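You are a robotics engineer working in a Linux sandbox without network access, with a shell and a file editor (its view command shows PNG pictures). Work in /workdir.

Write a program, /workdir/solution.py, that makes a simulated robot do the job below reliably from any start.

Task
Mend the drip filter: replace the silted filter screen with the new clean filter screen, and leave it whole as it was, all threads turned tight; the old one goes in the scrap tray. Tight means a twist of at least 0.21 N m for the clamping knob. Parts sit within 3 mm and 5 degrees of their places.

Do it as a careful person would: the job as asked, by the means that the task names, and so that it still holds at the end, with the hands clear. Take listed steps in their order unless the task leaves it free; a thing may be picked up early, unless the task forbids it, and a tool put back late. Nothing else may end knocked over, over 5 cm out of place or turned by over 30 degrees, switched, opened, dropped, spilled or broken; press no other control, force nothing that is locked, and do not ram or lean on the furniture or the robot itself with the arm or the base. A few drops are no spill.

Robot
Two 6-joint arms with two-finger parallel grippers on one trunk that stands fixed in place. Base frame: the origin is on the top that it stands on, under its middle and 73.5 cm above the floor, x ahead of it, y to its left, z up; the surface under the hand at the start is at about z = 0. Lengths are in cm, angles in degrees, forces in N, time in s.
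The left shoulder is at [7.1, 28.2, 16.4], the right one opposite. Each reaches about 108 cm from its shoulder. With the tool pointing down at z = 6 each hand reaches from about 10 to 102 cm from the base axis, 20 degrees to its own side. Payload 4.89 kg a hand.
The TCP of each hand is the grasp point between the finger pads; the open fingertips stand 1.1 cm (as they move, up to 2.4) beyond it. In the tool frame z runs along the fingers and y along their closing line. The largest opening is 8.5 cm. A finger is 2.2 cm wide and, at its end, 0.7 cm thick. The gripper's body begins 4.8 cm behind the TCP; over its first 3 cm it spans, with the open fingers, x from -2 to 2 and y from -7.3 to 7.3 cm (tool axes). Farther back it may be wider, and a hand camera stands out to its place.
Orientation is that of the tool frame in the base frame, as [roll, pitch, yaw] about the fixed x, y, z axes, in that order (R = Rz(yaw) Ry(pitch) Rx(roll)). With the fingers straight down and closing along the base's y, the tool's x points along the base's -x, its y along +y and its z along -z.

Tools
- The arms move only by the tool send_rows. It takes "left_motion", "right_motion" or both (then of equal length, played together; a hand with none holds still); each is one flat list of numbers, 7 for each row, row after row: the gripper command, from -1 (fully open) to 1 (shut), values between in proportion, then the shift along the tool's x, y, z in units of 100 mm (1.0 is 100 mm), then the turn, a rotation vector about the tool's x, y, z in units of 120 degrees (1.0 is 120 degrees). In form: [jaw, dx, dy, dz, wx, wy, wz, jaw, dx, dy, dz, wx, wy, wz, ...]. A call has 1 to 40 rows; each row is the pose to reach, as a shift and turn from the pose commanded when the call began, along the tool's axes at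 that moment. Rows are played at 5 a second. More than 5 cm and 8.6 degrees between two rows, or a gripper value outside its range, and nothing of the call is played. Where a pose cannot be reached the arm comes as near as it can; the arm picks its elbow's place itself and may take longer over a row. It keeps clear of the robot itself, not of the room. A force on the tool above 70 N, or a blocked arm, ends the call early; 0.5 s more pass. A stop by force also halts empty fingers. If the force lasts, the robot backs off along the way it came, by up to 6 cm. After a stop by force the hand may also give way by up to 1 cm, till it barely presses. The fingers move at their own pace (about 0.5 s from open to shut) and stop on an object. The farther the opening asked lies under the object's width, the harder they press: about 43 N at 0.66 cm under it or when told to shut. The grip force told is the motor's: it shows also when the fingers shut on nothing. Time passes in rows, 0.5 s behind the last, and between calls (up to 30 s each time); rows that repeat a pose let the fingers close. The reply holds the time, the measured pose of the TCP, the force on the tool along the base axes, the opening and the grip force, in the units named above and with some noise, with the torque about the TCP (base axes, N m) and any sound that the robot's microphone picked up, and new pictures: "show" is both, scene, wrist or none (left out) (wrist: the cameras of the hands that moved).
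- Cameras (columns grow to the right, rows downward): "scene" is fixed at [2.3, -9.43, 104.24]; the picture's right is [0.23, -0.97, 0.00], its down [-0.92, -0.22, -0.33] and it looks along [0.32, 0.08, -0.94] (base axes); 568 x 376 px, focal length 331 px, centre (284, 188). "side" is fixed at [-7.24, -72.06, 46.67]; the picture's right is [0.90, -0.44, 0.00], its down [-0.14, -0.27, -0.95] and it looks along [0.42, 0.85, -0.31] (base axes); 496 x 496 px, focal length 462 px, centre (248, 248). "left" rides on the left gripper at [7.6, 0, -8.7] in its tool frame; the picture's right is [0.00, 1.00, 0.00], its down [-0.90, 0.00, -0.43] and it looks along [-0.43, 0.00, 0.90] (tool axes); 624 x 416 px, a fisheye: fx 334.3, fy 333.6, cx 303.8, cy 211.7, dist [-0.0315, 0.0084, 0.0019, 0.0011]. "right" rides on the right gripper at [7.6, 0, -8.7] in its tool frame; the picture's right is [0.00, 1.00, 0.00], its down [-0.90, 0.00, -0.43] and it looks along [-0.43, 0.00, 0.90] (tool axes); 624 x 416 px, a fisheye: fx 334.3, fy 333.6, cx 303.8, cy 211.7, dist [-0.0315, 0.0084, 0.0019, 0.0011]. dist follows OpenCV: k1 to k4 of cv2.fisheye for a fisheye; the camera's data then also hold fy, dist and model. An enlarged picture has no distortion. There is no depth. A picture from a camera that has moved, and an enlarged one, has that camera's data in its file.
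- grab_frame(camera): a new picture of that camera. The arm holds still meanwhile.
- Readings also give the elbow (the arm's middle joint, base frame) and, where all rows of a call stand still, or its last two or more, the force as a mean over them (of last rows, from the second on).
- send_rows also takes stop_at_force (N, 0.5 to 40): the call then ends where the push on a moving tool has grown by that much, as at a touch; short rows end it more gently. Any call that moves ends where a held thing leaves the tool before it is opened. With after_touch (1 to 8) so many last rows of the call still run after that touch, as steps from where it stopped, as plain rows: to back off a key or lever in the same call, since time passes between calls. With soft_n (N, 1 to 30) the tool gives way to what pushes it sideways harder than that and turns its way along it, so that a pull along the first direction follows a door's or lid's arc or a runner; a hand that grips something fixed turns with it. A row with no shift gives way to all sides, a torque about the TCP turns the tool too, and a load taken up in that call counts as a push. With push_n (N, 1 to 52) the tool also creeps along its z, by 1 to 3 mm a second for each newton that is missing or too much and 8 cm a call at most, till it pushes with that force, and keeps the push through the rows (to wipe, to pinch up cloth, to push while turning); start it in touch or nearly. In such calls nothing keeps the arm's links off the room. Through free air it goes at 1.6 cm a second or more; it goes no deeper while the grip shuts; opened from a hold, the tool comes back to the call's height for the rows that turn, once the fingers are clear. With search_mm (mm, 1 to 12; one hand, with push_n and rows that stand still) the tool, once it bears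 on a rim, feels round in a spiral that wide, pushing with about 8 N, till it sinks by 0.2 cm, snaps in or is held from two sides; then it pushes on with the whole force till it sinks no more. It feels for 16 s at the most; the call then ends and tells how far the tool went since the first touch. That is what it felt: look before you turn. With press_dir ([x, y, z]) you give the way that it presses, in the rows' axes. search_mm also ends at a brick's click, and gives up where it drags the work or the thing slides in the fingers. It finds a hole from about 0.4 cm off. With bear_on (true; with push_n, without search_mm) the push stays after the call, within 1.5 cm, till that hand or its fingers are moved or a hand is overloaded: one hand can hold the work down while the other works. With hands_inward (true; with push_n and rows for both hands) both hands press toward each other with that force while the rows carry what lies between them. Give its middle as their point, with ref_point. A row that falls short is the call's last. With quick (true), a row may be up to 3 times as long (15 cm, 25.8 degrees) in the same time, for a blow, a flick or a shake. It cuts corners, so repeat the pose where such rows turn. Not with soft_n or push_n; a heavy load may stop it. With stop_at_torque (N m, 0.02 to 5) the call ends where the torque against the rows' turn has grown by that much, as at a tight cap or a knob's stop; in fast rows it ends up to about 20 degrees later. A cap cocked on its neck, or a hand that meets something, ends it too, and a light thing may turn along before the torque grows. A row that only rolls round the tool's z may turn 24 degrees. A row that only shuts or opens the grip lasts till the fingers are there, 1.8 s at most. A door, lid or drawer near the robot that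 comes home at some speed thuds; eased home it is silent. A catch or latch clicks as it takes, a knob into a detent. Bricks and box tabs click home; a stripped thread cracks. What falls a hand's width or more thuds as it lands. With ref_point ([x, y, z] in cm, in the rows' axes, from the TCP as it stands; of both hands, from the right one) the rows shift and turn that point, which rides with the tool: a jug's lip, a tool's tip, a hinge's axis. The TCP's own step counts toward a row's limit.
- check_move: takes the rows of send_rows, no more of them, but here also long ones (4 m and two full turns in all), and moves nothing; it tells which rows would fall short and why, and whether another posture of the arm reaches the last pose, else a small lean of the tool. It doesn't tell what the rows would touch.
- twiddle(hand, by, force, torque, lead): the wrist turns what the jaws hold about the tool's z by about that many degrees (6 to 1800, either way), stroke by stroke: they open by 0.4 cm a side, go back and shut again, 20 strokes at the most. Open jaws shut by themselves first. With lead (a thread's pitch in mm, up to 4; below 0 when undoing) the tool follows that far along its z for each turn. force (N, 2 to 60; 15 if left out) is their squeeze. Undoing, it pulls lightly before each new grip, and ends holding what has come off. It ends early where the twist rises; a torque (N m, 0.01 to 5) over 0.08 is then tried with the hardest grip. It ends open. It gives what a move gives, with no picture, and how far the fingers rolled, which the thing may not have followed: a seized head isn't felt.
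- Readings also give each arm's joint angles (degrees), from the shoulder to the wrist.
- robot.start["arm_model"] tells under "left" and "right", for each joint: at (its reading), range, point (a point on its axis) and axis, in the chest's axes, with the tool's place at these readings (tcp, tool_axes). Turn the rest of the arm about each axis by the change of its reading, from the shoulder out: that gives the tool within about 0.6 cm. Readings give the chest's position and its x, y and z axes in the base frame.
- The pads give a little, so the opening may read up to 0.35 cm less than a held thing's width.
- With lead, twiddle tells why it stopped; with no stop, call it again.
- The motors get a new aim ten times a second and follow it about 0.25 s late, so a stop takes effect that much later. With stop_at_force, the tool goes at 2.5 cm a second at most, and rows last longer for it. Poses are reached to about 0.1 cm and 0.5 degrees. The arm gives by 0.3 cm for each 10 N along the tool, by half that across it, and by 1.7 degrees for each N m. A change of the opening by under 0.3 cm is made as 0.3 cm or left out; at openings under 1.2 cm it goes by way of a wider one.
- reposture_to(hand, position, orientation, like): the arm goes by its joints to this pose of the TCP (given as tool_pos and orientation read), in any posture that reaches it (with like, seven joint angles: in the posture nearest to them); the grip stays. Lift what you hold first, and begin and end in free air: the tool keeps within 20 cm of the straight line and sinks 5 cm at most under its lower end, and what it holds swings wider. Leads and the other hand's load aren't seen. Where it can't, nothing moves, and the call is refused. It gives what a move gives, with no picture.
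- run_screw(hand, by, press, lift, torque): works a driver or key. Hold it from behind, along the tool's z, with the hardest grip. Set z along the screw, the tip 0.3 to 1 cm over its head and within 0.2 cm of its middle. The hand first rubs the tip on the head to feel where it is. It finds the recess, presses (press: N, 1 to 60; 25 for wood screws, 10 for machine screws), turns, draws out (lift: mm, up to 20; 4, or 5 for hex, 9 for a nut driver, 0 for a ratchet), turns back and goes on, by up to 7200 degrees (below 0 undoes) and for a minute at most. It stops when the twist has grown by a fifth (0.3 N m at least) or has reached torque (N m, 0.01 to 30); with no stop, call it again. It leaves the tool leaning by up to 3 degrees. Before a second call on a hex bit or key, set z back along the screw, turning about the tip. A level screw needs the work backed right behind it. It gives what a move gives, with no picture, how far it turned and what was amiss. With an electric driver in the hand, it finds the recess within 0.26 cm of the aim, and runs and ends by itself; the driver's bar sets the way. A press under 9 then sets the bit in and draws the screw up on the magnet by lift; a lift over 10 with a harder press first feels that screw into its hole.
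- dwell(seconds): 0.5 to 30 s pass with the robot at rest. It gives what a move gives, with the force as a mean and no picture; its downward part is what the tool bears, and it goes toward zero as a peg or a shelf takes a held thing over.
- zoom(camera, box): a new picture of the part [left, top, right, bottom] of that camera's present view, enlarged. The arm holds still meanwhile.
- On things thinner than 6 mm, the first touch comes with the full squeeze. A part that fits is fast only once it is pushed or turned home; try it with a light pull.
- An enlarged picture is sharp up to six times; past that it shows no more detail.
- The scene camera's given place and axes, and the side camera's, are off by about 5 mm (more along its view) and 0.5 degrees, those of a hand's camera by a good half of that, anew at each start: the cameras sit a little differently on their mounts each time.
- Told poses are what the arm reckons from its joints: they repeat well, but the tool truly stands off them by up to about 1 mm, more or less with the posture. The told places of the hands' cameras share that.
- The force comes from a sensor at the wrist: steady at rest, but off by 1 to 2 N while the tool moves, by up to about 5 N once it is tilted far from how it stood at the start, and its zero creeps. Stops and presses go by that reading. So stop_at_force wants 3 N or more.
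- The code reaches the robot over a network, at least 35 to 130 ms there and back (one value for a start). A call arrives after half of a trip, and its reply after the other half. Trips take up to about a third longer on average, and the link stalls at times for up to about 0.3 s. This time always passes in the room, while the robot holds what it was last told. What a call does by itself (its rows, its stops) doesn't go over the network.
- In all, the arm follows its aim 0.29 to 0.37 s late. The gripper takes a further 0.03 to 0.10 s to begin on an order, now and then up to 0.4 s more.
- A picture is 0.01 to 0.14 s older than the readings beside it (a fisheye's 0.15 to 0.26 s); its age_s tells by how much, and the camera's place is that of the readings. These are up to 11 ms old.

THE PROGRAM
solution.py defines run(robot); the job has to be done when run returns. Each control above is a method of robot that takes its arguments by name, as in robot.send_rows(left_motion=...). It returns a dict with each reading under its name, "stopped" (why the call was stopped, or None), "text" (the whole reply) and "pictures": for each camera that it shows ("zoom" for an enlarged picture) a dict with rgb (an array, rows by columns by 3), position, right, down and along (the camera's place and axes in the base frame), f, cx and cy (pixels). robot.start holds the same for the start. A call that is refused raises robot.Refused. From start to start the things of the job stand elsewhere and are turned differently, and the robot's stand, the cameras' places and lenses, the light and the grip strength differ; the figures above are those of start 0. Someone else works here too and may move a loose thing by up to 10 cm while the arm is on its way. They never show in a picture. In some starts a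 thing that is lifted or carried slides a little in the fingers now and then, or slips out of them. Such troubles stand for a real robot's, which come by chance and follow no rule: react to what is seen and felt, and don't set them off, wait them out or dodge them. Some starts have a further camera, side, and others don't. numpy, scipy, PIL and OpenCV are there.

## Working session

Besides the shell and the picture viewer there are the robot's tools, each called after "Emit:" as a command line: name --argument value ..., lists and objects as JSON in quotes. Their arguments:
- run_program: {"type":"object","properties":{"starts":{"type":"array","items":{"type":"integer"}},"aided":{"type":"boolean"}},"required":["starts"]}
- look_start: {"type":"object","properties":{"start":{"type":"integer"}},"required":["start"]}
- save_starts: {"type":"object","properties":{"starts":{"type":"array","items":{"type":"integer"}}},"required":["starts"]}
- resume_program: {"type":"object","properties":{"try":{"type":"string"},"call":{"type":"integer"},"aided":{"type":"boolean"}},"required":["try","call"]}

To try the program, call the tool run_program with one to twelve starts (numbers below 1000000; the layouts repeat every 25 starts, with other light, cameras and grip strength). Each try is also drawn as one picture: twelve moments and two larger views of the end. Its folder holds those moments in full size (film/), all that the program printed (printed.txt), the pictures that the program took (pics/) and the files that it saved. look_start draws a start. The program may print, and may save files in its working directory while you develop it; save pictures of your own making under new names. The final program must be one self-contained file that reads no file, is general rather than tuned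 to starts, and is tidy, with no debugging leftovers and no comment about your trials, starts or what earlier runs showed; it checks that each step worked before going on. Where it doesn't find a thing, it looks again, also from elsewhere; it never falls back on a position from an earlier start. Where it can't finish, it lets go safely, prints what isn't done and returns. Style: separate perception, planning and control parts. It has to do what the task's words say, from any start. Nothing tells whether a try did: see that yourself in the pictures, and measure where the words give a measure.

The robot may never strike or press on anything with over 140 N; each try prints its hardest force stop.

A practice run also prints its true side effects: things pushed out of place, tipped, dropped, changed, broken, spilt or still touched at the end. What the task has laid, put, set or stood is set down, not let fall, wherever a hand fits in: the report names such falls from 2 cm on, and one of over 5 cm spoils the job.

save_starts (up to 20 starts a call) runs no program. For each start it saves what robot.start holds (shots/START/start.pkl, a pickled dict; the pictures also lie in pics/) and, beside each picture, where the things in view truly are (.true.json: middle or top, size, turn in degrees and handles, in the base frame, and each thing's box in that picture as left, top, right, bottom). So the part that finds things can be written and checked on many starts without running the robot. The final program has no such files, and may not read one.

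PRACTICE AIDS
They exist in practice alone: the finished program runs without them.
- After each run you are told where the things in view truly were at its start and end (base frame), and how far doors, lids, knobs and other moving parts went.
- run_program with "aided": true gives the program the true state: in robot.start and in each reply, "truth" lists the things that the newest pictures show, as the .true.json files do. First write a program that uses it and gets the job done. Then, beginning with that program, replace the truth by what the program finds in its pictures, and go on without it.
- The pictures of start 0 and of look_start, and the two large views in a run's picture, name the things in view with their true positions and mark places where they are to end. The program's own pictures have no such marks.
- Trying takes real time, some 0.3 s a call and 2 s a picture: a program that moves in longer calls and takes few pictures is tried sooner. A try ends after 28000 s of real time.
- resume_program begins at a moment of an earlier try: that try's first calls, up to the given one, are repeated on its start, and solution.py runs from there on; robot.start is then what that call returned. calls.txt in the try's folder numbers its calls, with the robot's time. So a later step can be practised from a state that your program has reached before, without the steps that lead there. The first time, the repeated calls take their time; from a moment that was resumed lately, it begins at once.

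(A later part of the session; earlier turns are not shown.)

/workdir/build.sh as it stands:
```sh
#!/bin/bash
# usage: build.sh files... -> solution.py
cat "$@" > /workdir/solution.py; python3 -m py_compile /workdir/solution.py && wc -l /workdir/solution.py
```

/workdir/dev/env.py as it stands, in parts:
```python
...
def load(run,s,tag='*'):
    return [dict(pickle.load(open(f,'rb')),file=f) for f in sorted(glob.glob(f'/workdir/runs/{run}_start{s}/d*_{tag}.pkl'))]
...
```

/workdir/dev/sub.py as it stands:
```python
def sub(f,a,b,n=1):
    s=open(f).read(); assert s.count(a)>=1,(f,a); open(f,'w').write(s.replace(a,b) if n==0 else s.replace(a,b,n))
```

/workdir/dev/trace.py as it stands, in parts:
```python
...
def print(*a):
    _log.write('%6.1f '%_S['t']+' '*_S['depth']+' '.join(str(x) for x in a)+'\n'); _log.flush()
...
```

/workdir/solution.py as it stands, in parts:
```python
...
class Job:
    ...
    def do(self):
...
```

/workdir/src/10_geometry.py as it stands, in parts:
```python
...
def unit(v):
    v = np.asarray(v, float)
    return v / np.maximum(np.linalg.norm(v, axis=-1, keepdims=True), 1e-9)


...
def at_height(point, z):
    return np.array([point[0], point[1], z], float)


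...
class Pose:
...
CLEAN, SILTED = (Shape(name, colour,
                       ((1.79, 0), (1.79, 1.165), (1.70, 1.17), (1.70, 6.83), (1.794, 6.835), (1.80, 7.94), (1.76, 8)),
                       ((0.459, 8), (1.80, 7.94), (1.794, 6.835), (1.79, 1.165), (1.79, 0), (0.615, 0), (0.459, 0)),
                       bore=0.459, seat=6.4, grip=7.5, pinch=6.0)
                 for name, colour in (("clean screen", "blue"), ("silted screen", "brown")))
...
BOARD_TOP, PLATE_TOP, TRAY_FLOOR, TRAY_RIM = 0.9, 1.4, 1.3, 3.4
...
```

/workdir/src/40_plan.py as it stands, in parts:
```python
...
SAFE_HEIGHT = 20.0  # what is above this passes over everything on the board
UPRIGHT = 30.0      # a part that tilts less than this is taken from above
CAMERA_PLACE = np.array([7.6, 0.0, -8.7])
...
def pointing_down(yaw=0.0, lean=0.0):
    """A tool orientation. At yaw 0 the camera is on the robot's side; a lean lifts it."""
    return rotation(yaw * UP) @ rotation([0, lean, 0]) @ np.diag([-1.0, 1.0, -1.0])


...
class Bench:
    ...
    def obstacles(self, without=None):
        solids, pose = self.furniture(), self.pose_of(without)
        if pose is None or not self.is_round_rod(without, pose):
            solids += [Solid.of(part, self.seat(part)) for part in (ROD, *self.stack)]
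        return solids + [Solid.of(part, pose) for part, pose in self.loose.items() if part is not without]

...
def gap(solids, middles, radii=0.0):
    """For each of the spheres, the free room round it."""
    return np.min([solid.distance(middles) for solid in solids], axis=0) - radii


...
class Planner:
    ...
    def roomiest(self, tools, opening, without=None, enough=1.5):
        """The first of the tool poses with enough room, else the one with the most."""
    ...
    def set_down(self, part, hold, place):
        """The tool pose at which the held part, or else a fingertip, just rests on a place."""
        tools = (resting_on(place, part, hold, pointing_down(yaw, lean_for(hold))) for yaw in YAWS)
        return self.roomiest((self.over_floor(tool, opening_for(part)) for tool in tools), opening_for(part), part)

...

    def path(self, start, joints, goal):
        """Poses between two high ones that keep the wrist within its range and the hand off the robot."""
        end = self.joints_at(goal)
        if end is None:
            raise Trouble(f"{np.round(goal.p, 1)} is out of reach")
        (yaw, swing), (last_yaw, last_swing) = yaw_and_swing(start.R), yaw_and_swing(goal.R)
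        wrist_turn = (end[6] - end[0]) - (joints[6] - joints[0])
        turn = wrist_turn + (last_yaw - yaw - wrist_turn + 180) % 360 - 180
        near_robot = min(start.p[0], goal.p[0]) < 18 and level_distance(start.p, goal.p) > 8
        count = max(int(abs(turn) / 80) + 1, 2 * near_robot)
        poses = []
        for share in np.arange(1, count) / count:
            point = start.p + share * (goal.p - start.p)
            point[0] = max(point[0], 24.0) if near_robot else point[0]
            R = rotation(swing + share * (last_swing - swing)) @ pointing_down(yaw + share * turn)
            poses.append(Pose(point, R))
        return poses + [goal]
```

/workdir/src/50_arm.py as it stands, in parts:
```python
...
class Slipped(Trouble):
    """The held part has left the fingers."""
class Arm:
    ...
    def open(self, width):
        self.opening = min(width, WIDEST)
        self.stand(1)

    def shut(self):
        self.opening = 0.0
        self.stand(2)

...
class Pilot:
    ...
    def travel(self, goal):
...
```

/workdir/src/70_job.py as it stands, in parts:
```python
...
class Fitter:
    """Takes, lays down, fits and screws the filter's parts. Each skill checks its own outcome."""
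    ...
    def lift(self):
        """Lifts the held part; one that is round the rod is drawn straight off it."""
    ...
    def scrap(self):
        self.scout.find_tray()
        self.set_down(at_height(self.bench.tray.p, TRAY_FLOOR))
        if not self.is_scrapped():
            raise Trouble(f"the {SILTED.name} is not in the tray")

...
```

```bash
cd /workdir; python3 - <<'EOF'
exec(open('dev/sub.py').read())
sub('src/40_plan.py','''    def path(self''','''    def place_in_tray(self):
        """The tray's middle, or a place on its near side where the middle is a long stretch for the arm."""
        way = at_height(self.linkage.points[1] - self.bench.tray.p, 0)
        return at_height(self.bench.tray.p + unit(way) * np.clip(np.linalg.norm(way) - EASY_REACH, 0, 2.5), TRAY_FLOOR)

    def path(self''')
sub('src/40_plan.py','''UPRIGHT = 30.0 ''','''EASY_REACH = 66.0   # how far from the shoulder the plumb hand works at ease
UPRIGHT = 30.0 ''')
sub('src/70_job.py','self.set_down(at_height(self.bench.tray.p, TRAY_FLOOR))','self.set_down(self.planner.place_in_tray())')
EOF
grep -h -A8 '"clean filter screen"' shots/*/pics/*scene*.true.json shots/*/*scene*.true.json 2>/dev/null | grep -i tilt | sort | uniq -c; python3 - <<'EOF'
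import glob,json
print(sorted(set(t.get('tilt') for f in glob.glob('/workdir/shots/**/*.true.json',recursive=True) for j in [json.load(open(f))] for t in (j if isinstance(j,list) else j.get('things',j)) if t['name']=='clean filter screen')))
EOF
cat > dev/x6.py <<'EOF'
def DEV(j):
    a,P=j.arm,j.pilot
    rng=np.random.default_rng(int(a.pose.p[0]*100+j.spare_arm.pose.p[1]*1000)%100000+SEED)
    lifts=dict(n=0); chosen={int(rng.choice([1,6])),int(rng.choice([3,4])),int(rng.choice([0,2,5,7]))}; print('DROPS at',chosen)
    seen=set(); lift=Fitter.lift
    def mylift(s):
        lift(s); part=P.load
        key=(part.name,SILTED not in j.bench.stack and part is not SILTED)
        if key in seen: return
        seen.add(key); lifts['n']+=1
        if lifts['n']-1 not in chosen: return
        for _ in range(50):
            place=np.array([rng.uniform(24,44),rng.uniform(-12,32),24 if part.is_long else 22.0])
            if gap(j.bench.obstacles(),at_height(place,4))<7: continue
            try: goal=P.planner.roomiest((Pose(place,pointing_down(y,rng.uniform(55,85) if part.is_long else 85)) for y in rng.permutation([0,30,-30,60,-60,90,-90])),6.0); break
            except Trouble: pass
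        P.travel(goal); a.open(8); j.robot.dwell(seconds=2); a.shut()
        print('FORCED DROP',part.name,a.pose.p)
        raise Slipped('forced')
    Fitter.lift=mylift
    j.do()
SEED=0
EOF
./build.sh src/*.py dev/trace.py dev/x6.py
```

```text
      1 {"time_s": 0.0, "things": [{"name": "filter head", "centre": [24.8, 21.8, 9.4], "size": [22.8, 11.0, 17.0], "yaw": -108.0, "tilt": 0, "foot_top_z": [0.9, 17.9], "box": [139, 250, 247, 316]}, {"name": "clean filter screen", "centre": [15.2, -2.2, 4.9], "size": [3.3, 3.3, 8.0], "yaw": 124.0, "tilt": 0, "foot_top_z": [0.9, 8.9], "box": [299, 240, 317, 266]}, {"name": "filter housing", "centre": [24.8, 21.8, 11.6], "size": [5.5, 5.5, 10.3], "yaw": -108.0, "tilt": 0, "foot_top_z": [6.4, 16.7], "box": [168, 263, 204, 300]}, {"name": "clamping knob", "centre": [24.8, 21.8, 17.5], "size": [3.2, 3.2, 1.6], "yaw": -108.0, "tilt": 0, "foot_top_z": [16.7, 18.3], "box": [171, 265, 191, 286]}, {"name": "filter scrap", "top": [36.8, -18.5, 1.3], "size": [12.4, 10.4], "yaw": -91.0}, {"name": "filter parts board", "centre": [30.3, 12.6, 0.5], "size": [86.0, 34.0, 0.9], "yaw": -91.0, "tilt": 0, "foot_top_z": [0.0, 0.9], "box": [8, 96, 404, 376]}, {"name": "drip filter leaflet", "centre": [59.3, -11.8, 13.3], "size": [42.0, 19.3, 26.5], "yaw": -90.0, "tilt": 0, "foot_top_z": [0.0, 26.5], "box": [112, 0, 313, 177]}, {"name": "scrap tray", "centre": [36.8, -18.5, 2.2], "size": [13.0, 11.0, 2.5], "yaw": -91.0, "tilt": 0, "foot_top_z": [0.9, 3.4], "box": [269, 116, 336, 179]}, {"name": "basil seed tin lid", "centre": [61.0, 54.2, 1.8], "size": [6.4, 6.4, 1.0], "yaw": 95.0, "tilt": 0, "foot_top_z": [1.4, 2.3]}, {"name": "basil seed tin", "centre": [61.0, 54.2, 1.0], "size": [5.6, 5.6, 1.9], "yaw": 95.0, "tilt": 0, "foot_top_z": [0.0, 1.9]}]}
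      1 {"time_s": 0.0, "things": [{"name": "filter head", "centre": [25.3, 19.3, 9.4], "size": [22.8, 11.0, 17.0], "yaw": -96.0, "tilt": 0, "foot_top_z": [0.9, 17.9], "box": [304, 243, 383, 357]}, {"name": "clean filter screen", "centre": [20.2, -9.0, 4.9], "size": [3.3, 3.3, 8.0], "yaw": -140.0, "tilt": 0, "foot_top_z": [0.9, 8.9], "box": [305, 156, 323, 182]}, {"name": "filter housing", "centre": [25.3, 19.3, 11.6], "size": [5.5, 5.5, 10.3], "yaw": -96.0, "tilt": 0, "foot_top_z": [6.4, 16.7], "box": [332, 278, 366, 311]}, {"name": "clamping knob", "centre": [25.3, 19.3, 17.5], "size": [3.2, 3.2, 1.6], "yaw": -96.0, "tilt": 0, "foot_top_z": [16.7, 18.3], "box": [342, 282, 362, 302]}, {"name": "filter scrap", "top": [32.3, -5.1, 1.3], "size": [12.4, 10.4], "yaw": 74.0}, {"name": "scrap tray", "centre": [32.3, -5.1, 2.2], "size": [13.0, 11.0, 2.5], "yaw": 74.0, "tilt": 0, "foot_top_z": [0.9, 3.4], "box": [247, 178, 297, 238]}, {"name": "drip filter leaflet", "centre": [63.7, -10.0, 13.3], "size": [42.0, 19.3, 26.5], "yaw": -91.0, "tilt": 0, "foot_top_z": [0.0, 26.5], "box": [32, 122, 203, 349]}, {"name": "basil seed tin lid", "centre": [66.0, 59.2, 1.8], "size": [6.4, 6.4, 1.0], "yaw": 95.0, "tilt": 0, "foot_top_z": [1.4, 2.3]}, {"name": "filter parts board", "centre": [32.6, 17.9, 0.5], "size": [86.0, 34.0, 0.9], "yaw": -91.0, "tilt": 0, "foot_top_z": [0.0, 0.9], "box": [174, 110, 422, 376]}, {"name": "basil seed tin", "centre": [66.0, 59.2, 1.0], "size": [5.6, 5.6, 1.9], "yaw": 95.0, "tilt": 0, "foot_top_z": [0.0, 1.9]}]}
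      1 {"time_s": 0.0, "things": [{"name": "filter head", "centre": [26.5, 12.3, 9.4], "size": [22.8, 11.0, 17.0], "yaw": -94.0, "tilt": 0, "foot_top_z": [0.9, 17.9], "box": [225, 199, 307, 243]}, {"name": "clean filter screen", "centre": [20.8, -11.0, 4.9], "size": [3.3, 3.3, 8.0], "yaw": -18.0, "tilt": 0, "foot_top_z": [0.9, 8.9], "box": [342, 229, 360, 249]}, {"name": "filter housing", "centre": [26.5, 12.3, 11.6], "size": [5.5, 5.5, 10.3], "yaw": -94.0, "tilt": 0, "foot_top_z": [6.4, 16.7], "box": [253, 193, 276, 225]}, {"name": "clamping knob", "centre": [26.5, 12.3, 17.5], "size": [3.2, 3.2, 1.6], "yaw": -94.0, "tilt": 0, "foot_top_z": [16.7, 18.3], "box": [256, 194, 271, 209]}, {"name": "filter scrap", "top": [39.6, -21.2, 1.3], "size": [12.4, 10.4], "yaw": -91.0}, {"name": "drip filter leaflet", "centre": [64.5, -9.1, 13.3], "size": [42.0, 19.3, 26.5], "yaw": -89.0, "tilt": 0, "foot_top_z": [0.0, 26.5], "box": [270, 37, 429, 137]}, {"name": "scrap tray", "centre": [39.6, -21.2, 2.2], "size": [13.0, 11.0, 2.5], "yaw": -91.0, "tilt": 0, "foot_top_z": [0.9, 3.4], "box": [359, 160, 406, 199]}, {"name": "basil seed tin lid", "centre": [66.0, 59.2, 1.8], "size": [6.4, 6.4, 1.0], "yaw": 95.0, "tilt": 0, "foot_top_z": [1.4, 2.3], "box": [114, 90, 135, 107]}, {"name": "basil seed tin", "centre": [66.0, 59.2, 1.0], "size": [5.6, 5.6, 1.9], "yaw": 95.0, "tilt": 0, "foot_top_z": [0.0, 1.9]}, {"name": "filter parts board", "centre": [33.3, 9.9, 0.5], "size": [86.0, 34.0, 0.9], "yaw": -91.0, "tilt": 0, "foot_top_z": [0.0, 0.9], "box": [134, 141, 428, 265]}]}
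      1 {"time_s": 0.0, "things": [{"name": "filter head", "centre": [28.3, 11.9, 9.4], "size": [22.8, 11.0, 17.0], "yaw": -57.0, "tilt": 0, "foot_top_z": [0.9, 17.9], "box": [216, 202, 307, 292]}, {"name": "clean filter screen", "centre": [28.7, -15.2, 4.9], "size": [3.3, 3.3, 8.0], "yaw": -167.0, "tilt": 0, "foot_top_z": [0.9, 8.9], "box": [355, 201, 375, 225]}, {"name": "filter housing", "centre": [28.3, 11.9, 11.6], "size": [5.5, 5.5, 10.3], "yaw": -57.0, "tilt": 0, "foot_top_z": [6.4, 16.7], "box": [245, 215, 272, 250]}, {"name": "clamping knob", "centre": [28.3, 11.9, 17.5], "size": [3.2, 3.2, 1.6], "yaw": -57.0, "tilt": 0, "foot_top_z": [16.7, 18.3], "box": [249, 216, 266, 233]}, {"name": "filter scrap", "top": [40.1, -21.2, 1.3], "size": [12.4, 10.4], "yaw": -90.0}, {"name": "drip filter leaflet", "centre": [63.0, -1.9, 13.3], "size": [42.0, 19.3, 26.5], "yaw": -92.0, "tilt": 0, "foot_top_z": [0.0, 26.5], "box": [187, 32, 358, 167]}, {"name": "scrap tray", "centre": [40.1, -21.2, 2.2], "size": [13.0, 11.0, 2.5], "yaw": -90.0, "tilt": 0, "foot_top_z": [0.9, 3.4], "box": [342, 150, 400, 198]}]}
      1 {"time_s": 0.0, "things": [{"name": "filter head", "centre": [30.9, 22.2, 9.4], "size": [22.8, 11.0, 17.0], "yaw": -97.0, "tilt": 0, "foot_top_z": [0.9, 17.9], "box": [191, 192, 259, 242]}, {"name": "clean filter screen", "centre": [25.2, -8.7, 4.9], "size": [3.3, 3.3, 8.0], "yaw": -47.0, "tilt": 0, "foot_top_z": [0.9, 8.9], "box": [300, 246, 312, 261]}, {"name": "filter housing", "centre": [30.9, 22.2, 11.6], "size": [5.5, 5.5, 10.3], "yaw": -97.0, "tilt": 0, "foot_top_z": [6.4, 16.7], "box": [208, 195, 231, 220]}, {"name": "clamping knob", "centre": [30.9, 22.2, 17.5], "size": [3.2, 3.2, 1.6], "yaw": -97.0, "tilt": 0, "foot_top_z": [16.7, 18.3], "box": [210, 195, 222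, 208]}, {"name": "filter scrap", "top": [37.5, -6.2, 1.3], "size": [12.4, 10.4], "yaw": 97.0}, {"name": "drip filter leaflet", "centre": [63.7, -4.9, 13.3], "size": [42.0, 19.3, 26.5], "yaw": -89.0, "tilt": 0, "foot_top_z": [0.0, 26.5], "box": [260, 91, 395, 192]}, {"name": "scrap tray", "centre": [37.5, -6.2, 2.2], "size": [13.0, 11.0, 2.5], "yaw": 97.0, "tilt": 0, "foot_top_z": [0.9, 3.4], "box": [287, 201, 326, 237]}, {"name": "basil seed tin lid", "centre": [66.0, 59.2, 1.8], "size": [6.4, 6.4, 1.0], "yaw": 95.0, "tilt": 0, "foot_top_z": [1.4, 2.3], "box": [159, 106, 175, 120]}]}
      1 {"time_s": 0.0, "things": [{"name": "filter head", "centre": [30.9, 7.0, 9.4], "size": [22.8, 11.0, 17.0], "yaw": -94.0, "tilt": 0, "foot_top_z": [0.9, 17.9], "box": [240, 184, 333, 244]}, {"name": "clean filter screen", "centre": [20.0, -5.6, 4.9], "size": [3.3, 3.3, 8.0], "yaw": 64.0, "tilt": 0, "foot_top_z": [0.9, 8.9], "box": [340, 225, 359, 246]}, {"name": "filter housing", "centre": [30.9, 7.0, 11.6], "size": [5.5, 5.5, 10.3], "yaw": -94.0, "tilt": 0, "foot_top_z": [6.4, 16.7], "box": [274, 186, 299, 219]}, {"name": "clamping knob", "centre": [30.9, 7.0, 17.5], "size": [3.2, 3.2, 1.6], "yaw": -94.0, "tilt": 0, "foot_top_z": [16.7, 18.3], "box": [278, 187, 295, 204]}, {"name": "filter scrap", "top": [42.6, -20.1, 1.3], "size": [12.4, 10.4], "yaw": -89.0}, {"name": "scrap tray", "centre": [42.6, -20.1, 2.2], "size": [13.0, 11.0, 2.5], "yaw": -89.0, "tilt": 0, "foot_top_z": [0.9, 3.4], "box": [339, 117, 398, 168]}, {"name": "drip filter leaflet", "centre": [64.3, -6.8, 13.3], "size": [42.0, 19.3, 26.5], "yaw": -90.0, "tilt": 0, "foot_top_z": [0.0, 26.5], "box": [203, 0, 377, 142]}]}
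      1 {"time_s": 0.0, "things": [{"name": "filter head", "centre": [31.8, 8.4, 9.4], "size": [22.8, 11.0, 17.0], "yaw": -124.0, "tilt": 0, "foot_top_z": [0.9, 17.9], "box": [250, 150, 289, 227]}, {"name": "clean filter screen", "centre": [18.9, -13.4, 4.9], "size": [3.3, 3.3, 8.0], "yaw": -45.0, "tilt": 0, "foot_top_z": [0.9, 8.9], "box": [266, 266, 281, 285]}, {"name": "filter housing", "centre": [31.8, 8.4, 11.6], "size": [5.5, 5.5, 10.3], "yaw": -124.0, "tilt": 0, "foot_top_z": [6.4, 16.7], "box": [256, 158, 279, 192]}, {"name": "clamping knob", "centre": [31.8, 8.4, 17.5], "size": [3.2, 3.2, 1.6], "yaw": -124.0, "tilt": 0, "foot_top_z": [16.7, 18.3], "box": [260, 158, 274, 173]}, {"name": "filter scrap", "top": [35.2, -15.1, 1.3], "size": [12.4, 10.4], "yaw": -99.0}, {"name": "drip filter leaflet", "centre": [62.8, -6.5, 13.3], "size": [42.0, 19.3, 26.5], "yaw": -90.0, "tilt": 0, "foot_top_z": [0.0, 26.5], "box": [315, 60, 457, 250]}, {"name": "scrap tray", "centre": [35.2, -15.1, 2.2], "size": [13.0, 11.0, 2.5], "yaw": -99.0, "tilt": 0, "foot_top_z": [0.9, 3.4], "box": [300, 219, 357, 278]}, {"name": "filter parts board", "centre": [33.2, 4.7, 0.5], "size": [86.0, 34.0, 0.9], "yaw": -89.0, "tilt": 0, "foot_top_z": [0.0, 0.9], "box": [158, 74, 412, 369]}]}
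      1 {"time_s": 0.0, "things": [{"name": "filter head", "centre": [32.7, 17.8, 9.4], "size": [22.8, 11.0, 17.0], "yaw": -128.0, "tilt": 0, "foot_top_z": [0.9, 17.9], "box": [247, 151, 290, 221]}, {"name": "clean filter screen", "centre": [29.6, -10.5, 4.9], "size": [3.3, 3.3, 8.0], "yaw": -13.0, "tilt": 0, "foot_top_z": [0.9, 8.9], "box": [322, 241, 338, 260]}, {"name": "filter housing", "centre": [32.7, 17.8, 11.6], "size": [5.5, 5.5, 10.3], "yaw": -128.0, "tilt": 0, "foot_top_z": [6.4, 16.7], "box": [255, 157, 276, 188]}, {"name": "clamping knob", "centre": [32.7, 17.8, 17.5], "size": [3.2, 3.2, 1.6], "yaw": -128.0, "tilt": 0, "foot_top_z": [16.7, 18.3], "box": [258, 157, 271, 170]}, {"name": "filter scrap", "top": [18.9, -5.7, 1.3], "size": [12.4, 10.4], "yaw": -9.0}, {"name": "drip filter leaflet", "centre": [61.5, 3.0, 13.3], "size": [42.0, 19.3, 26.5], "yaw": -91.0, "tilt": 0, "foot_top_z": [0.0, 26.5], "box": [295, 64, 419, 219]}, {"name": "filter parts board", "centre": [31.6, 14.4, 0.5], "size": [86.0, 34.0, 0.9], "yaw": -90.0, "tilt": 0, "foot_top_z": [0.0, 0.9], "box": [148, 91, 415, 339]}, {"name": "scrap tray", "centre": [18.9, -5.7, 2.2], "size": [13.0, 11.0, 2.5], "yaw": -9.0, "tilt": 0, "foot_top_z": [0.9, 3.4], "box": [264, 241, 321, 297]}]}
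      1 {"time_s": 0.0, "things": [{"name": "filter head", "centre": [32.8, 14.3, 9.4], "size": [22.8, 11.0, 17.0], "yaw": -102.0, "tilt": 0, "foot_top_z": [0.9, 17.9], "box": [207, 155, 285, 214]}, {"name": "clean filter screen", "centre": [24.4, -22.4, 4.9], "size": [3.3, 3.3, 8.0], "yaw": -159.0, "tilt": 0, "foot_top_z": [0.9, 8.9], "box": [351, 226, 370, 241]}, {"name": "filter housing", "centre": [32.8, 14.3, 11.6], "size": [5.5, 5.5, 10.3], "yaw": -102.0, "tilt": 0, "foot_top_z": [6.4, 16.7], "box": [230, 162, 254, 189]}, {"name": "clamping knob", "centre": [32.8, 14.3, 17.5], "size": [3.2, 3.2, 1.6], "yaw": -102.0, "tilt": 0, "foot_top_z": [16.7, 18.3], "box": [233, 163, 247, 177]}, {"name": "filter scrap", "top": [29.4, -7.5, 1.3], "size": [12.4, 10.4], "yaw": 180.0}, {"name": "drip filter leaflet", "centre": [64.3, -6.8, 13.3], "size": [42.0, 19.3, 26.5], "yaw": -90.0, "tilt": 0, "foot_top_z": [0.0, 26.5], "box": [262, 30, 395, 147]}, {"name": "scrap tray", "centre": [29.4, -7.5, 2.2], "size": [13.0, 11.0, 2.5], "yaw": 180.0, "tilt": 0, "foot_top_z": [0.9, 3.4], "box": [291, 184, 334, 233]}, {"name": "filter parts board", "centre": [36.3, 5.8, 0.5], "size": [86.0, 34.0, 0.9], "yaw": -90.0, "tilt": 0, "foot_top_z": [0.0, 0.9], "box": [129, 106, 416, 261]}]}
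      1 {"time_s": 0.0, "things": [{"name": "filter head", "centre": [33.0, 11.6, 9.4], "size": [22.8, 11.0, 17.0], "yaw": -76.0, "tilt": 0, "foot_top_z": [0.9, 17.9], "box": [223, 177, 306, 243]}, {"name": "clean filter screen", "centre": [19.0, -7.0, 4.9], "size": [3.3, 3.3, 8.0], "yaw": -29.0, "tilt": 0, "foot_top_z": [0.9, 8.9], "box": [332, 231, 349, 248]}, {"name": "filter housing", "centre": [33.0, 11.6, 11.6], "size": [5.5, 5.5, 10.3], "yaw": -76.0, "tilt": 0, "foot_top_z": [6.4, 16.7], "box": [250, 186, 273, 215]}, {"name": "clamping knob", "centre": [33.0, 11.6, 17.5], "size": [3.2, 3.2, 1.6], "yaw": -76.0, "tilt": 0, "foot_top_z": [16.7, 18.3], "box": [254, 187, 268, 203]}, {"name": "filter scrap", "top": [37.4, -25.5, 1.3], "size": [12.4, 10.4], "yaw": -95.0}, {"name": "drip filter leaflet", "centre": [64.3, -6.8, 13.3], "size": [42.0, 19.3, 26.5], "yaw": -90.0, "tilt": 0, "foot_top_z": [0.0, 26.5], "box": [218, 28, 373, 146]}, {"name": "scrap tray", "centre": [37.4, -25.5, 2.2], "size": [13.0, 11.0, 2.5], "yaw": -95.0, "tilt": 0, "foot_top_z": [0.9, 3.4], "box": [357, 147, 407, 188]}, {"name": "basil seed tin lid", "centre": [66.0, 59.2, 1.8], "size": [6.4, 6.4, 1.0], "yaw": 95.0, "tilt": 0, "foot_top_z": [1.4, 2.3], "box": [80, 133, 102, 152]}, {"name": "basil seed tin", "centre": [66.0, 59.2, 1.0], "size": [5.6, 5.6, 1.9], "yaw": 95.0, "tilt": 0, "foot_top_z": [0.0, 1.9]}]}
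      1 {"time_s": 0.0, "things": [{"name": "filter head", "centre": [33.7, 13.0, 9.4], "size": [22.8, 11.0, 17.0], "yaw": -106.0, "tilt": 0, "foot_top_z": [0.9, 17.9], "box": [213, 193, 298, 240]}, {"name": "clean filter screen", "centre": [19.7, -8.0, 4.9], "size": [3.3, 3.3, 8.0], "yaw": 177.0, "tilt": 0, "foot_top_z": [0.9, 8.9], "box": [337, 234, 355, 256]}, {"name": "filter housing", "centre": [33.7, 13.0, 11.6], "size": [5.5, 5.5, 10.3], "yaw": -106.0, "tilt": 0, "foot_top_z": [6.4, 16.7], "box": [240, 187, 265, 221]}, {"name": "clamping knob", "centre": [33.7, 13.0, 17.5], "size": [3.2, 3.2, 1.6], "yaw": -106.0, "tilt": 0, "foot_top_z": [16.7, 18.3], "box": [243, 187, 260, 203]}, {"name": "filter scrap", "top": [39.4, -22.8, 1.3], "size": [12.4, 10.4], "yaw": -91.0}, {"name": "drip filter leaflet", "centre": [64.1, -6.5, 13.3], "size": [42.0, 19.3, 26.5], "yaw": -92.0, "tilt": 0, "foot_top_z": [0.0, 26.5], "box": [215, 31, 374, 155]}, {"name": "scrap tray", "centre": [39.4, -22.8, 2.2], "size": [13.0, 11.0, 2.5], "yaw": -91.0, "tilt": 0, "foot_top_z": [0.9, 3.4], "box": [347, 150, 402, 194]}, {"name": "basil seed tin lid", "centre": [66.0, 59.2, 1.8], "size": [6.4, 6.4, 1.0], "yaw": 95.0, "tilt": 0, "foot_top_z": [1.4, 2.3], "box": [70, 142, 92, 162]}]}
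      1 {"time_s": 0.0, "things": [{"name": "filter head", "centre": [34.2, 12.0, 9.4], "size": [22.8, 11.0, 17.0], "yaw": -64.0, "tilt": 0, "foot_top_z": [0.9, 17.9], "box": [201, 171, 300, 256]}, {"name": "clean filter screen", "centre": [18.9, -15.8, 4.9], "size": [3.3, 3.3, 8.0], "yaw": -33.0, "tilt": 0, "foot_top_z": [0.9, 8.9], "box": [371, 230, 393, 256]}, {"name": "filter housing", "centre": [34.2, 12.0, 11.6], "size": [5.5, 5.5, 10.3], "yaw": -64.0, "tilt": 0, "foot_top_z": [6.4, 16.7], "box": [234, 174, 262, 214]}, {"name": "clamping knob", "centre": [34.2, 12.0, 17.5], "size": [3.2, 3.2, 1.6], "yaw": -64.0, "tilt": 0, "foot_top_z": [16.7, 18.3], "box": [238, 174, 255, 192]}, {"name": "filter scrap", "top": [42.2, -22.3, 1.3], "size": [12.4, 10.4], "yaw": -89.0}, {"name": "drip filter leaflet", "centre": [64.9, -7.7, 13.3], "size": [42.0, 19.3, 26.5], "yaw": -90.0, "tilt": 0, "foot_top_z": [0.0, 26.5], "box": [210, 3, 386, 142]}, {"name": "scrap tray", "centre": [42.2, -22.3, 2.2], "size": [13.0, 11.0, 2.5], "yaw": -89.0, "tilt": 0, "foot_top_z": [0.9, 3.4], "box": [347, 133, 408, 181]}]}
< truncated lines 13-15 >
...{"name": "filter head", "centre": [34.8, 6.7, 9.4], "size": [22.8, 11.0, 17.0], "yaw": -63.0, "tilt": 0, "foot_top_z": [0.9, 17.9], "box": [200, 153, 282, 204]}, {"name": "clean filter screen", "centre": [18.9, -9.1, 4.9], "size": [3.3, 3.3, 8.0], "yaw": -1.0, "tilt": 0, "foot_top_z": [0.9, 8.9], "box": [262, 239, 277, 262]}, {"name": "filter housing", "centre": [34.8, 6.7, 11.6], "size": [5.5, 5.5, 10.3], "yaw": -63.0, "tilt": 0, "foot_top_z": [6.4, 16.7], "box": [226, 147, 251, 184]}, {"name": "clamping knob", "centre": [34.8, 6.7, 17.5], "size": [3.2, 3.2, 1.6], "yaw": -63.0, "tilt": 0, "foot_top_z": [16.7, 18.3], "box": [228, 147, 244, 161]}, {"name":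 "filter scrap", "top": [36.8, -25.7, 1.3], "size": [12.4, 10.4], "yaw": -91.0}, {"name": "drip filter leaflet", "centre": [60.0, -16.6, 13.3], "size": [42.0, 19.3, 26.5], "yaw": -92.0, "tilt": 0, "foot_top_z": [0.0, 26.5], "box": [272, 45, 448, 197]}]}
      1 {"time_s": 0.0, "things": [{"name": "filter head", "centre": [35.5, 12.0, 9.4], "size": [22.8, 11.0, 17.0], "yaw": -149.0, "tilt": 0, "foot_top_z": [0.9, 17.9], "box": [199, 195, 307, 281]}, {"name": "clean filter screen", "centre": [19.0, -12.8, 4.9], "size": [3.3, 3.3, 8.0], "yaw": 65.0, "tilt": 0, "foot_top_z": [0.9, 8.9], "box": [377, 228, 400, 254]}, {"name": "filter housing", "centre": [35.5, 12.0, 11.6], "size": [5.5, 5.5, 10.3], "yaw": -149.0, "tilt": 0, "foot_top_z": [6.4, 16.7], "box": [234, 201, 264, 241]}, {"name": "clamping knob", "centre": [35.5, 12.0, 17.5], "size": [3.2, 3.2, 1.6], "yaw": -149.0, "tilt": 0, "foot_top_z": [16.7, 18.3], "box": [239, 202, 257, 221]}, {"name": "filter scrap", "top": [39.1, -18.2, 1.3], "size": [12.4, 10.4], "yaw": -91.0}, {"name": "drip filter leaflet", "centre": [63.9, -7.2, 13.3], "size": [42.0, 19.3, 26.5], "yaw": -89.0, "tilt": 0, "foot_top_z": [0.0, 26.5], "box": [160, 0, 356, 178]}, {"name": "scrap tray", "centre": [39.1, -18.2, 2.2], "size": [13.0, 11.0, 2.5], "yaw": -91.0, "tilt": 0, "foot_top_z": [0.9, 3.4], "box": [323, 134, 391, 194]}]}
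      1 {"time_s": 0.0, "things": [{"name": "filter head", "centre": [35.6, 2.1, 9.4], "size": [22.8, 11.0, 17.0], "yaw": -140.0, "tilt": 0, "foot_top_z": [0.9, 17.9], "box": [253, 141, 314, 215]}, {"name": "clean filter screen", "centre": [21.1, -16.3, 4.9], "size": [3.3, 3.3, 8.0], "yaw": 127.0, "tilt": 0, "foot_top_z": [0.9, 8.9], "box": [323, 227, 339, 241]}, {"name": "filter housing", "centre": [35.6, 2.1, 11.6], "size": [5.5, 5.5, 10.3], "yaw": -140.0, "tilt": 0, "foot_top_z": [6.4, 16.7], "box": [272, 155, 293, 182]}, {"name": "clamping knob", "centre": [35.6, 2.1, 17.5], "size": [3.2, 3.2, 1.6], "yaw": -140.0, "tilt": 0, "foot_top_z": [16.7, 18.3], "box": [276, 156, 289, 170]}, {"name": "filter scrap", "top": [36.4, -18.1, 1.3], "size": [12.4, 10.4], "yaw": -159.0}, {"name": "drip filter leaflet", "centre": [64.3, -11.8, 13.3], "size": [42.0, 19.3, 26.5], "yaw": -90.0, "tilt": 0, "foot_top_z": [0.0, 26.5], "box": [276, 30, 431, 148]}, {"name": "scrap tray", "centre": [36.4, -18.1, 2.2], "size": [13.0, 11.0, 2.5], "yaw": -159.0, "tilt": 0, "foot_top_z": [0.9, 3.4], "box": [325, 167, 366, 211]}, {"name": "filter parts board", "centre": [34.4, 5.5, 0.5], "size": [86.0, 34.0, 0.9], "yaw": -88.0, "tilt": 0, "foot_top_z": [0.0, 0.9], "box": [129, 107, 410, 259]}]}
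      1 {"time_s": 0.0, "things": [{"name": "filter head", "centre": [36.3, 17.2, 9.4], "size": [22.8, 11.0, 17.0], "yaw": -104.0, "tilt": 0, "foot_top_z": [0.9, 17.9], "box": [230, 127, 311, 190]}, {"name": "clean filter screen", "centre": [30.0, -2.9, 4.9], "size": [3.3, 3.3, 8.0], "yaw": 134.0, "tilt": 0, "foot_top_z": [0.9, 8.9], "box": [324, 181, 340, 200]}, {"name": "filter housing", "centre": [36.3, 17.2, 11.6], "size": [5.5, 5.5, 10.3], "yaw": -104.0, "tilt": 0, "foot_top_z": [6.4, 16.7], "box": [258, 131, 280, 162]}, {"name": "clamping knob", "centre": [36.3, 17.2, 17.5], "size": [3.2, 3.2, 1.6], "yaw": -104.0, "tilt": 0, "foot_top_z": [16.7, 18.3], "box": [262, 132, 275, 147]}, {"name": "filter scrap", "top": [18.9, -3.0, 1.3], "size": [12.4, 10.4], "yaw": 2.0}, {"name": "drip filter leaflet", "centre": [63.1, -7.3, 13.3], "size": [42.0, 19.3, 26.5], "yaw": -90.0, "tilt": 0, "foot_top_z": [0.0, 26.5], "box": [295, 16, 474, 142]}, {"name": "filter parts board", "centre": [32.7, 13.8, 0.5], "size": [86.0, 34.0, 0.9], "yaw": -89.0, "tilt": 0, "foot_top_z": [0.0, 0.9], "box": [125, 94, 427, 260]}]}
      1 {"time_s": 0.0, "things": [{"name": "filter head", "centre": [36.8, 5.6, 9.4], "size": [22.8, 11.0, 17.0], "yaw": -99.0, "tilt": 0, "foot_top_z": [0.9, 17.9], "box": [208, 172, 289, 215]}, {"name": "clean filter screen", "centre": [24.1, -18.3, 4.9], "size": [3.3, 3.3, 8.0], "yaw": 93.0, "tilt": 0, "foot_top_z": [0.9, 8.9], "box": [330, 219, 348, 236]}, {"name": "filter housing", "centre": [36.8, 5.6, 11.6], "size": [5.5, 5.5, 10.3], "yaw": -99.0, "tilt": 0, "foot_top_z": [6.4, 16.7], "box": [233, 169, 258, 199]}, {"name": "clamping knob", "centre": [36.8, 5.6, 17.5], "size": [3.2, 3.2, 1.6], "yaw": -99.0, "tilt": 0, "foot_top_z": [16.7, 18.3], "box": [236, 171,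 251, 185]}, {"name": "filter scrap", "top": [40.8, -24.5, 1.3], "size": [12.4, 10.4], "yaw": -92.0}, {"name": "scrap tray", "centre": [40.8, -24.5, 2.2], "size": [13.0, 11.0, 2.5], "yaw": -92.0, "tilt": 0, "foot_top_z": [0.9, 3.4], "box": [327, 150, 376, 190]}, {"name": "drip filter leaflet", "centre": [64.3, -6.8, 13.3], "size": [42.0, 19.3, 26.5], "yaw": -90.0, "tilt": 0, "foot_top_z": [0.0, 26.5], "box": [196, 28, 367, 139]}]}
      1 {"time_s": 0.0, "things": [{"name": "filter head", "centre": [36.9, 17.5, 9.4], "size": [22.8, 11.0, 17.0], "yaw": -116.0, "tilt": 0, "foot_top_z": [0.9, 17.9], "box": [247, 121, 324, 195]}, {"name": "clean filter screen", "centre": [22.7, -3.9, 4.9], "size": [3.3, 3.3, 8.0], "yaw": -148.0, "tilt": 0, "foot_top_z": [0.9, 8.9], "box": [335, 215, 352, 230]}, {"name": "filter housing", "centre": [36.9, 17.5, 11.6], "size": [5.5, 5.5, 10.3], "yaw": -116.0, "tilt": 0, "foot_top_z": [6.4, 16.7], "box": [275, 133, 296, 163]}, {"name": "clamping knob", "centre": [36.9, 17.5, 17.5], "size": [3.2, 3.2, 1.6], "yaw": -116.0, "tilt": 0, "foot_top_z": [16.7, 18.3], "box": [278, 134, 292, 149]}, {"name": "filter scrap", "top": [43.0, -19.8, 1.3], "size": [12.4, 10.4], "yaw": -86.0}, {"name": "drip filter leaflet", "centre": [64.3, -6.8, 13.3], "size": [42.0, 19.3, 26.5], "yaw": -90.0, "tilt": 0, "foot_top_z": [0.0, 26.5], "box": [312, 14, 462, 146]}, {"name": "basil seed tin lid", "centre": [66.0, 59.2, 1.8], "size": [6.4, 6.4, 1.0], "yaw": 96.0, "tilt": 0, "foot_top_z": [1.4, 2.3], "box": [177, 28, 194, 47]}, {"name": "basil seed tin", "centre": [66.0, 59.2, 1.0], "size": [5.6, 5.6, 1.9], "yaw": 96.0, "tilt": 0, "foot_top_z": [0.0, 1.9]}, {"name": "scrap tray", "centre": [43.0, -19.8, 2.2], "size": [13.0, 11.0, 2.5], "yaw": -86.0, "tilt": 0, "foot_top_z":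 [0.9, 3.4], "box": [386, 151, 437, 196]}, {"name": "filter parts board", "centre": [33.9, 10.6, 0.5], "size": [86.0, 34.0, 0.9], "yaw": -86.0, "tilt": 0, "foot_top_z": [0.0, 0.9], "box": [152, 93, 454, 262]}]}
      1 {"time_s": 0.0, "things": [{"name": "filter head", "centre": [36.9, 21.0, 9.4], "size": [22.8, 11.0, 17.0], "yaw": -43.0, "tilt": 0, "foot_top_z": [0.9, 17.9], "box": [275, 131, 338, 195]}, {"name": "clean filter screen", "centre": [28.1, 3.4, 4.9], "size": [3.3, 3.3, 8.0], "yaw": -58.0, "tilt": 0, "foot_top_z": [0.9, 8.9], "box": [250, 131, 263, 144]}, {"name": "filter housing", "centre": [36.9, 21.0, 11.6], "size": [5.5, 5.5, 10.3], "yaw": -43.0, "tilt": 0, "foot_top_z": [6.4, 16.7], "box": [299, 152, 317, 170]}, {"name": "clamping knob", "centre": [36.9, 21.0, 17.5], "size": [3.2, 3.2, 1.6], "yaw": -43.0, "tilt": 0, "foot_top_z": [16.7, 18.3], "box": [302, 154, 314, 166]}, {"name": "filter scrap", "top": [41.9, -16.1, 1.3], "size": [12.4, 10.4], "yaw": -89.0}, {"name": "basil seed tin lid", "centre": [66.0, 59.2, 1.8], "size": [6.4, 6.4, 1.0], "yaw": 95.0, "tilt": 0, "foot_top_z": [1.4, 2.3], "box": [403, 235, 421, 253]}, {"name": "basil seed tin", "centre": [66.0, 59.2, 1.0], "size": [5.6, 5.6, 1.9], "yaw": 95.0, "tilt": 0, "foot_top_z": [0.0, 1.9]}, {"name": "drip filter leaflet", "centre": [64.3, -6.8, 13.3], "size": [42.0, 19.3, 26.5], "yaw": -90.0, "tilt": 0, "foot_top_z": [0.0, 26.5], "box": [141, 211, 287, 273]}, {"name": "filter parts board", "centre": [34.3, 14.8, 0.5], "size": [86.0, 34.0, 0.9], "yaw": -89.0, "tilt": 0, "foot_top_z": [0.0, 0.9], "box": [173, 106, 408, 204]}, {"name": "scrap tray", "centre": [41.9, -16.1, 2.2], "size": [13.0, 11.0, 2.5], "yaw": -89.0, "tilt": 0, "foot_top_z": [0.9, 3.4], "box": [186, 172, 223, 192]}]}
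      1 {"time_s": 0.0, "things": [{"name": "filter head", "centre": [38.0, 3.9, 9.4], "size": [22.8, 11.0, 17.0], "yaw": -90.0, "tilt": 0, "foot_top_z": [0.9, 17.9], "box": [247, 157, 338, 216]}, {"name": "clean filter screen", "centre": [27.4, 5.6, 4.9], "size": [3.3, 3.3, 8.0], "yaw": 15.0, "tilt": 0, "foot_top_z": [0.9, 8.9], "box": [269, 211, 284, 230]}, {"name": "filter housing", "centre": [38.0, 3.9, 11.6], "size": [5.5, 5.5, 10.3], "yaw": -90.0, "tilt": 0, "foot_top_z": [6.4, 16.7], "box": [282, 159, 307, 192]}, {"name": "clamping knob", "centre": [38.0, 3.9, 17.5], "size": [3.2, 3.2, 1.6], "yaw": -90.0, "tilt": 0, "foot_top_z": [16.7, 18.3], "box": [286, 161, 303, 177]}, {"name": "filter scrap", "top": [41.6, -16.5, 1.3], "size": [12.4, 10.4], "yaw": -89.0}, {"name": "drip filter leaflet", "centre": [63.9, -1.2, 13.3], "size": [42.0, 19.3, 26.5], "yaw": -91.0, "tilt": 0, "foot_top_z": [0.0, 26.5], "box": [251, 8, 440, 155]}, {"name": "scrap tray", "centre": [41.6, -16.5, 2.2], "size": [13.0, 11.0, 2.5], "yaw": -89.0, "tilt": 0, "foot_top_z": [0.9, 3.4], "box": [344, 165, 400, 216]}, {"name": "filter parts board", "centre": [34.2, 14.4, 0.5], "size": [86.0, 34.0, 0.9], "yaw": -89.0, "tilt": 0, "foot_top_z": [0.0, 0.9], "box": [76, 99, 421, 294]}]}
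      1 {"time_s": 0.0, "things": [{"name": "filter head", "centre": [38.1, 7.8, 9.4], "size": [22.8, 11.0, 17.0], "yaw": -103.0, "tilt": 0, "foot_top_z": [0.9, 17.9], "box": [233, 153, 325, 211]}, {"name": "clean filter screen", "centre": [22.3, -0.9, 4.9], "size": [3.3, 3.3, 8.0], "yaw": 12.0, "tilt": 0, "foot_top_z": [0.9, 8.9], "box": [310, 225, 327, 249]}, {"name": "filter housing", "centre": [38.1, 7.8, 11.6], "size": [5.5, 5.5, 10.3], "yaw": -103.0, "tilt": 0, "foot_top_z": [6.4, 16.7], "box": [266, 146, 291, 185]}, {"name": "clamping knob", "centre": [38.1, 7.8, 17.5], "size": [3.2, 3.2, 1.6], "yaw": -103.0, "tilt": 0, "foot_top_z": [16.7, 18.3], "box": [270, 146, 287, 163]}, {"name": "filter scrap", "top": [33.1, -19.6, 1.3], "size": [12.4, 10.4], "yaw": 34.0}, {"name": "drip filter leaflet", "centre": [64.3, -6.8, 13.3], "size": [42.0, 19.3, 26.5], "yaw": -90.0, "tilt": 0, "foot_top_z": [0.0, 26.5], "box": [247, 14, 423, 132]}, {"name": "scrap tray", "centre": [33.1, -19.6, 2.2], "size": [13.0, 11.0, 2.5], "yaw": 34.0, "tilt": 0, "foot_top_z": [0.9, 3.4], "box": [356, 166, 421, 228]}, {"name": "basil seed tin lid", "centre": [66.0, 59.2, 1.8], "size": [6.4, 6.4, 1.0], "yaw": 95.0, "tilt": 0, "foot_top_z": [1.4, 2.3], "box": [84, 90, 108, 110]}, {"name": "basil seed tin", "centre": [66.0, 59.2, 1.0], "size": [5.6, 5.6, 1.9], "yaw": 95.0, "tilt": 0, "foot_top_z": [0.0, 1.9], "box": [92, 101, 108, 111]}]}
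      1 {"time_s": 0.0, "things": [{"name": "filter head", "centre": [38.4, 8.5, 9.4], "size": [22.8, 11.0, 17.0], "yaw": -149.0, "tilt": 0, "foot_top_z": [0.9, 17.9], "box": [224, 124, 303, 212]}, {"name": "clean filter screen", "centre": [21.1, -6.6, 4.9], "size": [3.3, 3.3, 8.0], "yaw": 153.0, "tilt": 0, "foot_top_z": [0.9, 8.9], "box": [316, 217, 333, 238]}, {"name": "filter housing", "centre": [38.4, 8.5, 11.6], "size": [5.5, 5.5, 10.3], "yaw": -149.0, "tilt": 0, "foot_top_z": [6.4, 16.7], "box": [248, 135, 273, 170]}, {"name": "clamping knob", "centre": [38.4, 8.5, 17.5], "size": [3.2, 3.2, 1.6], "yaw": -149.0, "tilt": 0, "foot_top_z": [16.7, 18.3], "box": [251, 136, 268, 152]}, {"name": "filter scrap", "top": [41.9, -27.4, 1.3], "size": [12.4, 10.4], "yaw": -91.0}, {"name": "drip filter leaflet", "centre": [64.6, -9.3, 13.3], "size": [42.0, 19.3, 26.5], "yaw": -89.0, "tilt": 0, "foot_top_z": [0.0, 26.5], "box": [242, 0, 410, 113]}, {"name": "scrap tray", "centre": [41.9, -27.4, 2.2], "size": [13.0, 11.0, 2.5], "yaw": -91.0, "tilt": 0, "foot_top_z": [0.9, 3.4], "box": [372, 130, 425, 172]}, {"name": "basil seed tin lid", "centre": [66.0, 54.2, 1.8], "size": [6.4, 6.4, 1.0], "yaw": 95.0, "tilt": 0, "foot_top_z": [1.4, 2.3], "box": [88, 66, 111, 87]}, {"name": "basil seed tin", "centre": [66.0, 54.2, 1.0], "size": [5.6, 5.6, 1.9], "yaw": 95.0, "tilt": 0, "foot_top_z": [0.0, 1.9]}]}
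      1 {"time_s": 0.0, "things": [{"name": "filter head", "centre": [39.1, 14.5, 9.4], "size": [22.8, 11.0, 17.0], "yaw": -86.0, "tilt": 0, "foot_top_z": [0.9, 17.9], "box": [202, 149, 273, 192]}, {"name": "clean filter screen", "centre": [19.8, -7.5, 4.9], "size": [3.3, 3.3, 8.0], "yaw": 162.0, "tilt": 0, "foot_top_z": [0.9, 8.9], "box": [284, 232, 296, 248]}, {"name": "filter housing", "centre": [39.1, 14.5, 11.6], "size": [5.5, 5.5, 10.3], "yaw": -86.0, "tilt": 0, "foot_top_z": [6.4, 16.7], "box": [221, 144, 244, 173]}, {"name": "clamping knob", "centre": [39.1, 14.5, 17.5], "size": [3.2, 3.2, 1.6], "yaw": -86.0, "tilt": 0, "foot_top_z": [16.7, 18.3], "box": [224, 144, 237, 157]}, {"name": "filter scrap", "top": [33.1, -8.4, 1.3], "size": [12.4, 10.4], "yaw": 10.0}, {"name": "drip filter leaflet", "centre": [64.4, -6.6, 13.3], "size": [42.0, 19.3, 26.5], "yaw": -90.0, "tilt": 0, "foot_top_z": [0.0, 26.5], "box": [250, 45, 398, 156]}, {"name": "scrap tray", "centre": [33.1, -8.4, 2.2], "size": [13.0, 11.0, 2.5], "yaw": 10.0, "tilt": 0, "foot_top_z": [0.9, 3.4], "box": [283, 182, 319, 223]}, {"name": "filter parts board", "centre": [35.1, 11.7, 0.5], "size": [86.0, 34.0, 0.9], "yaw": -88.0, "tilt": 0, "foot_top_z": [0.0, 0.9], "box": [101, 119, 377, 258]}]}
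[0]
1852 /workdir/solution.py
```

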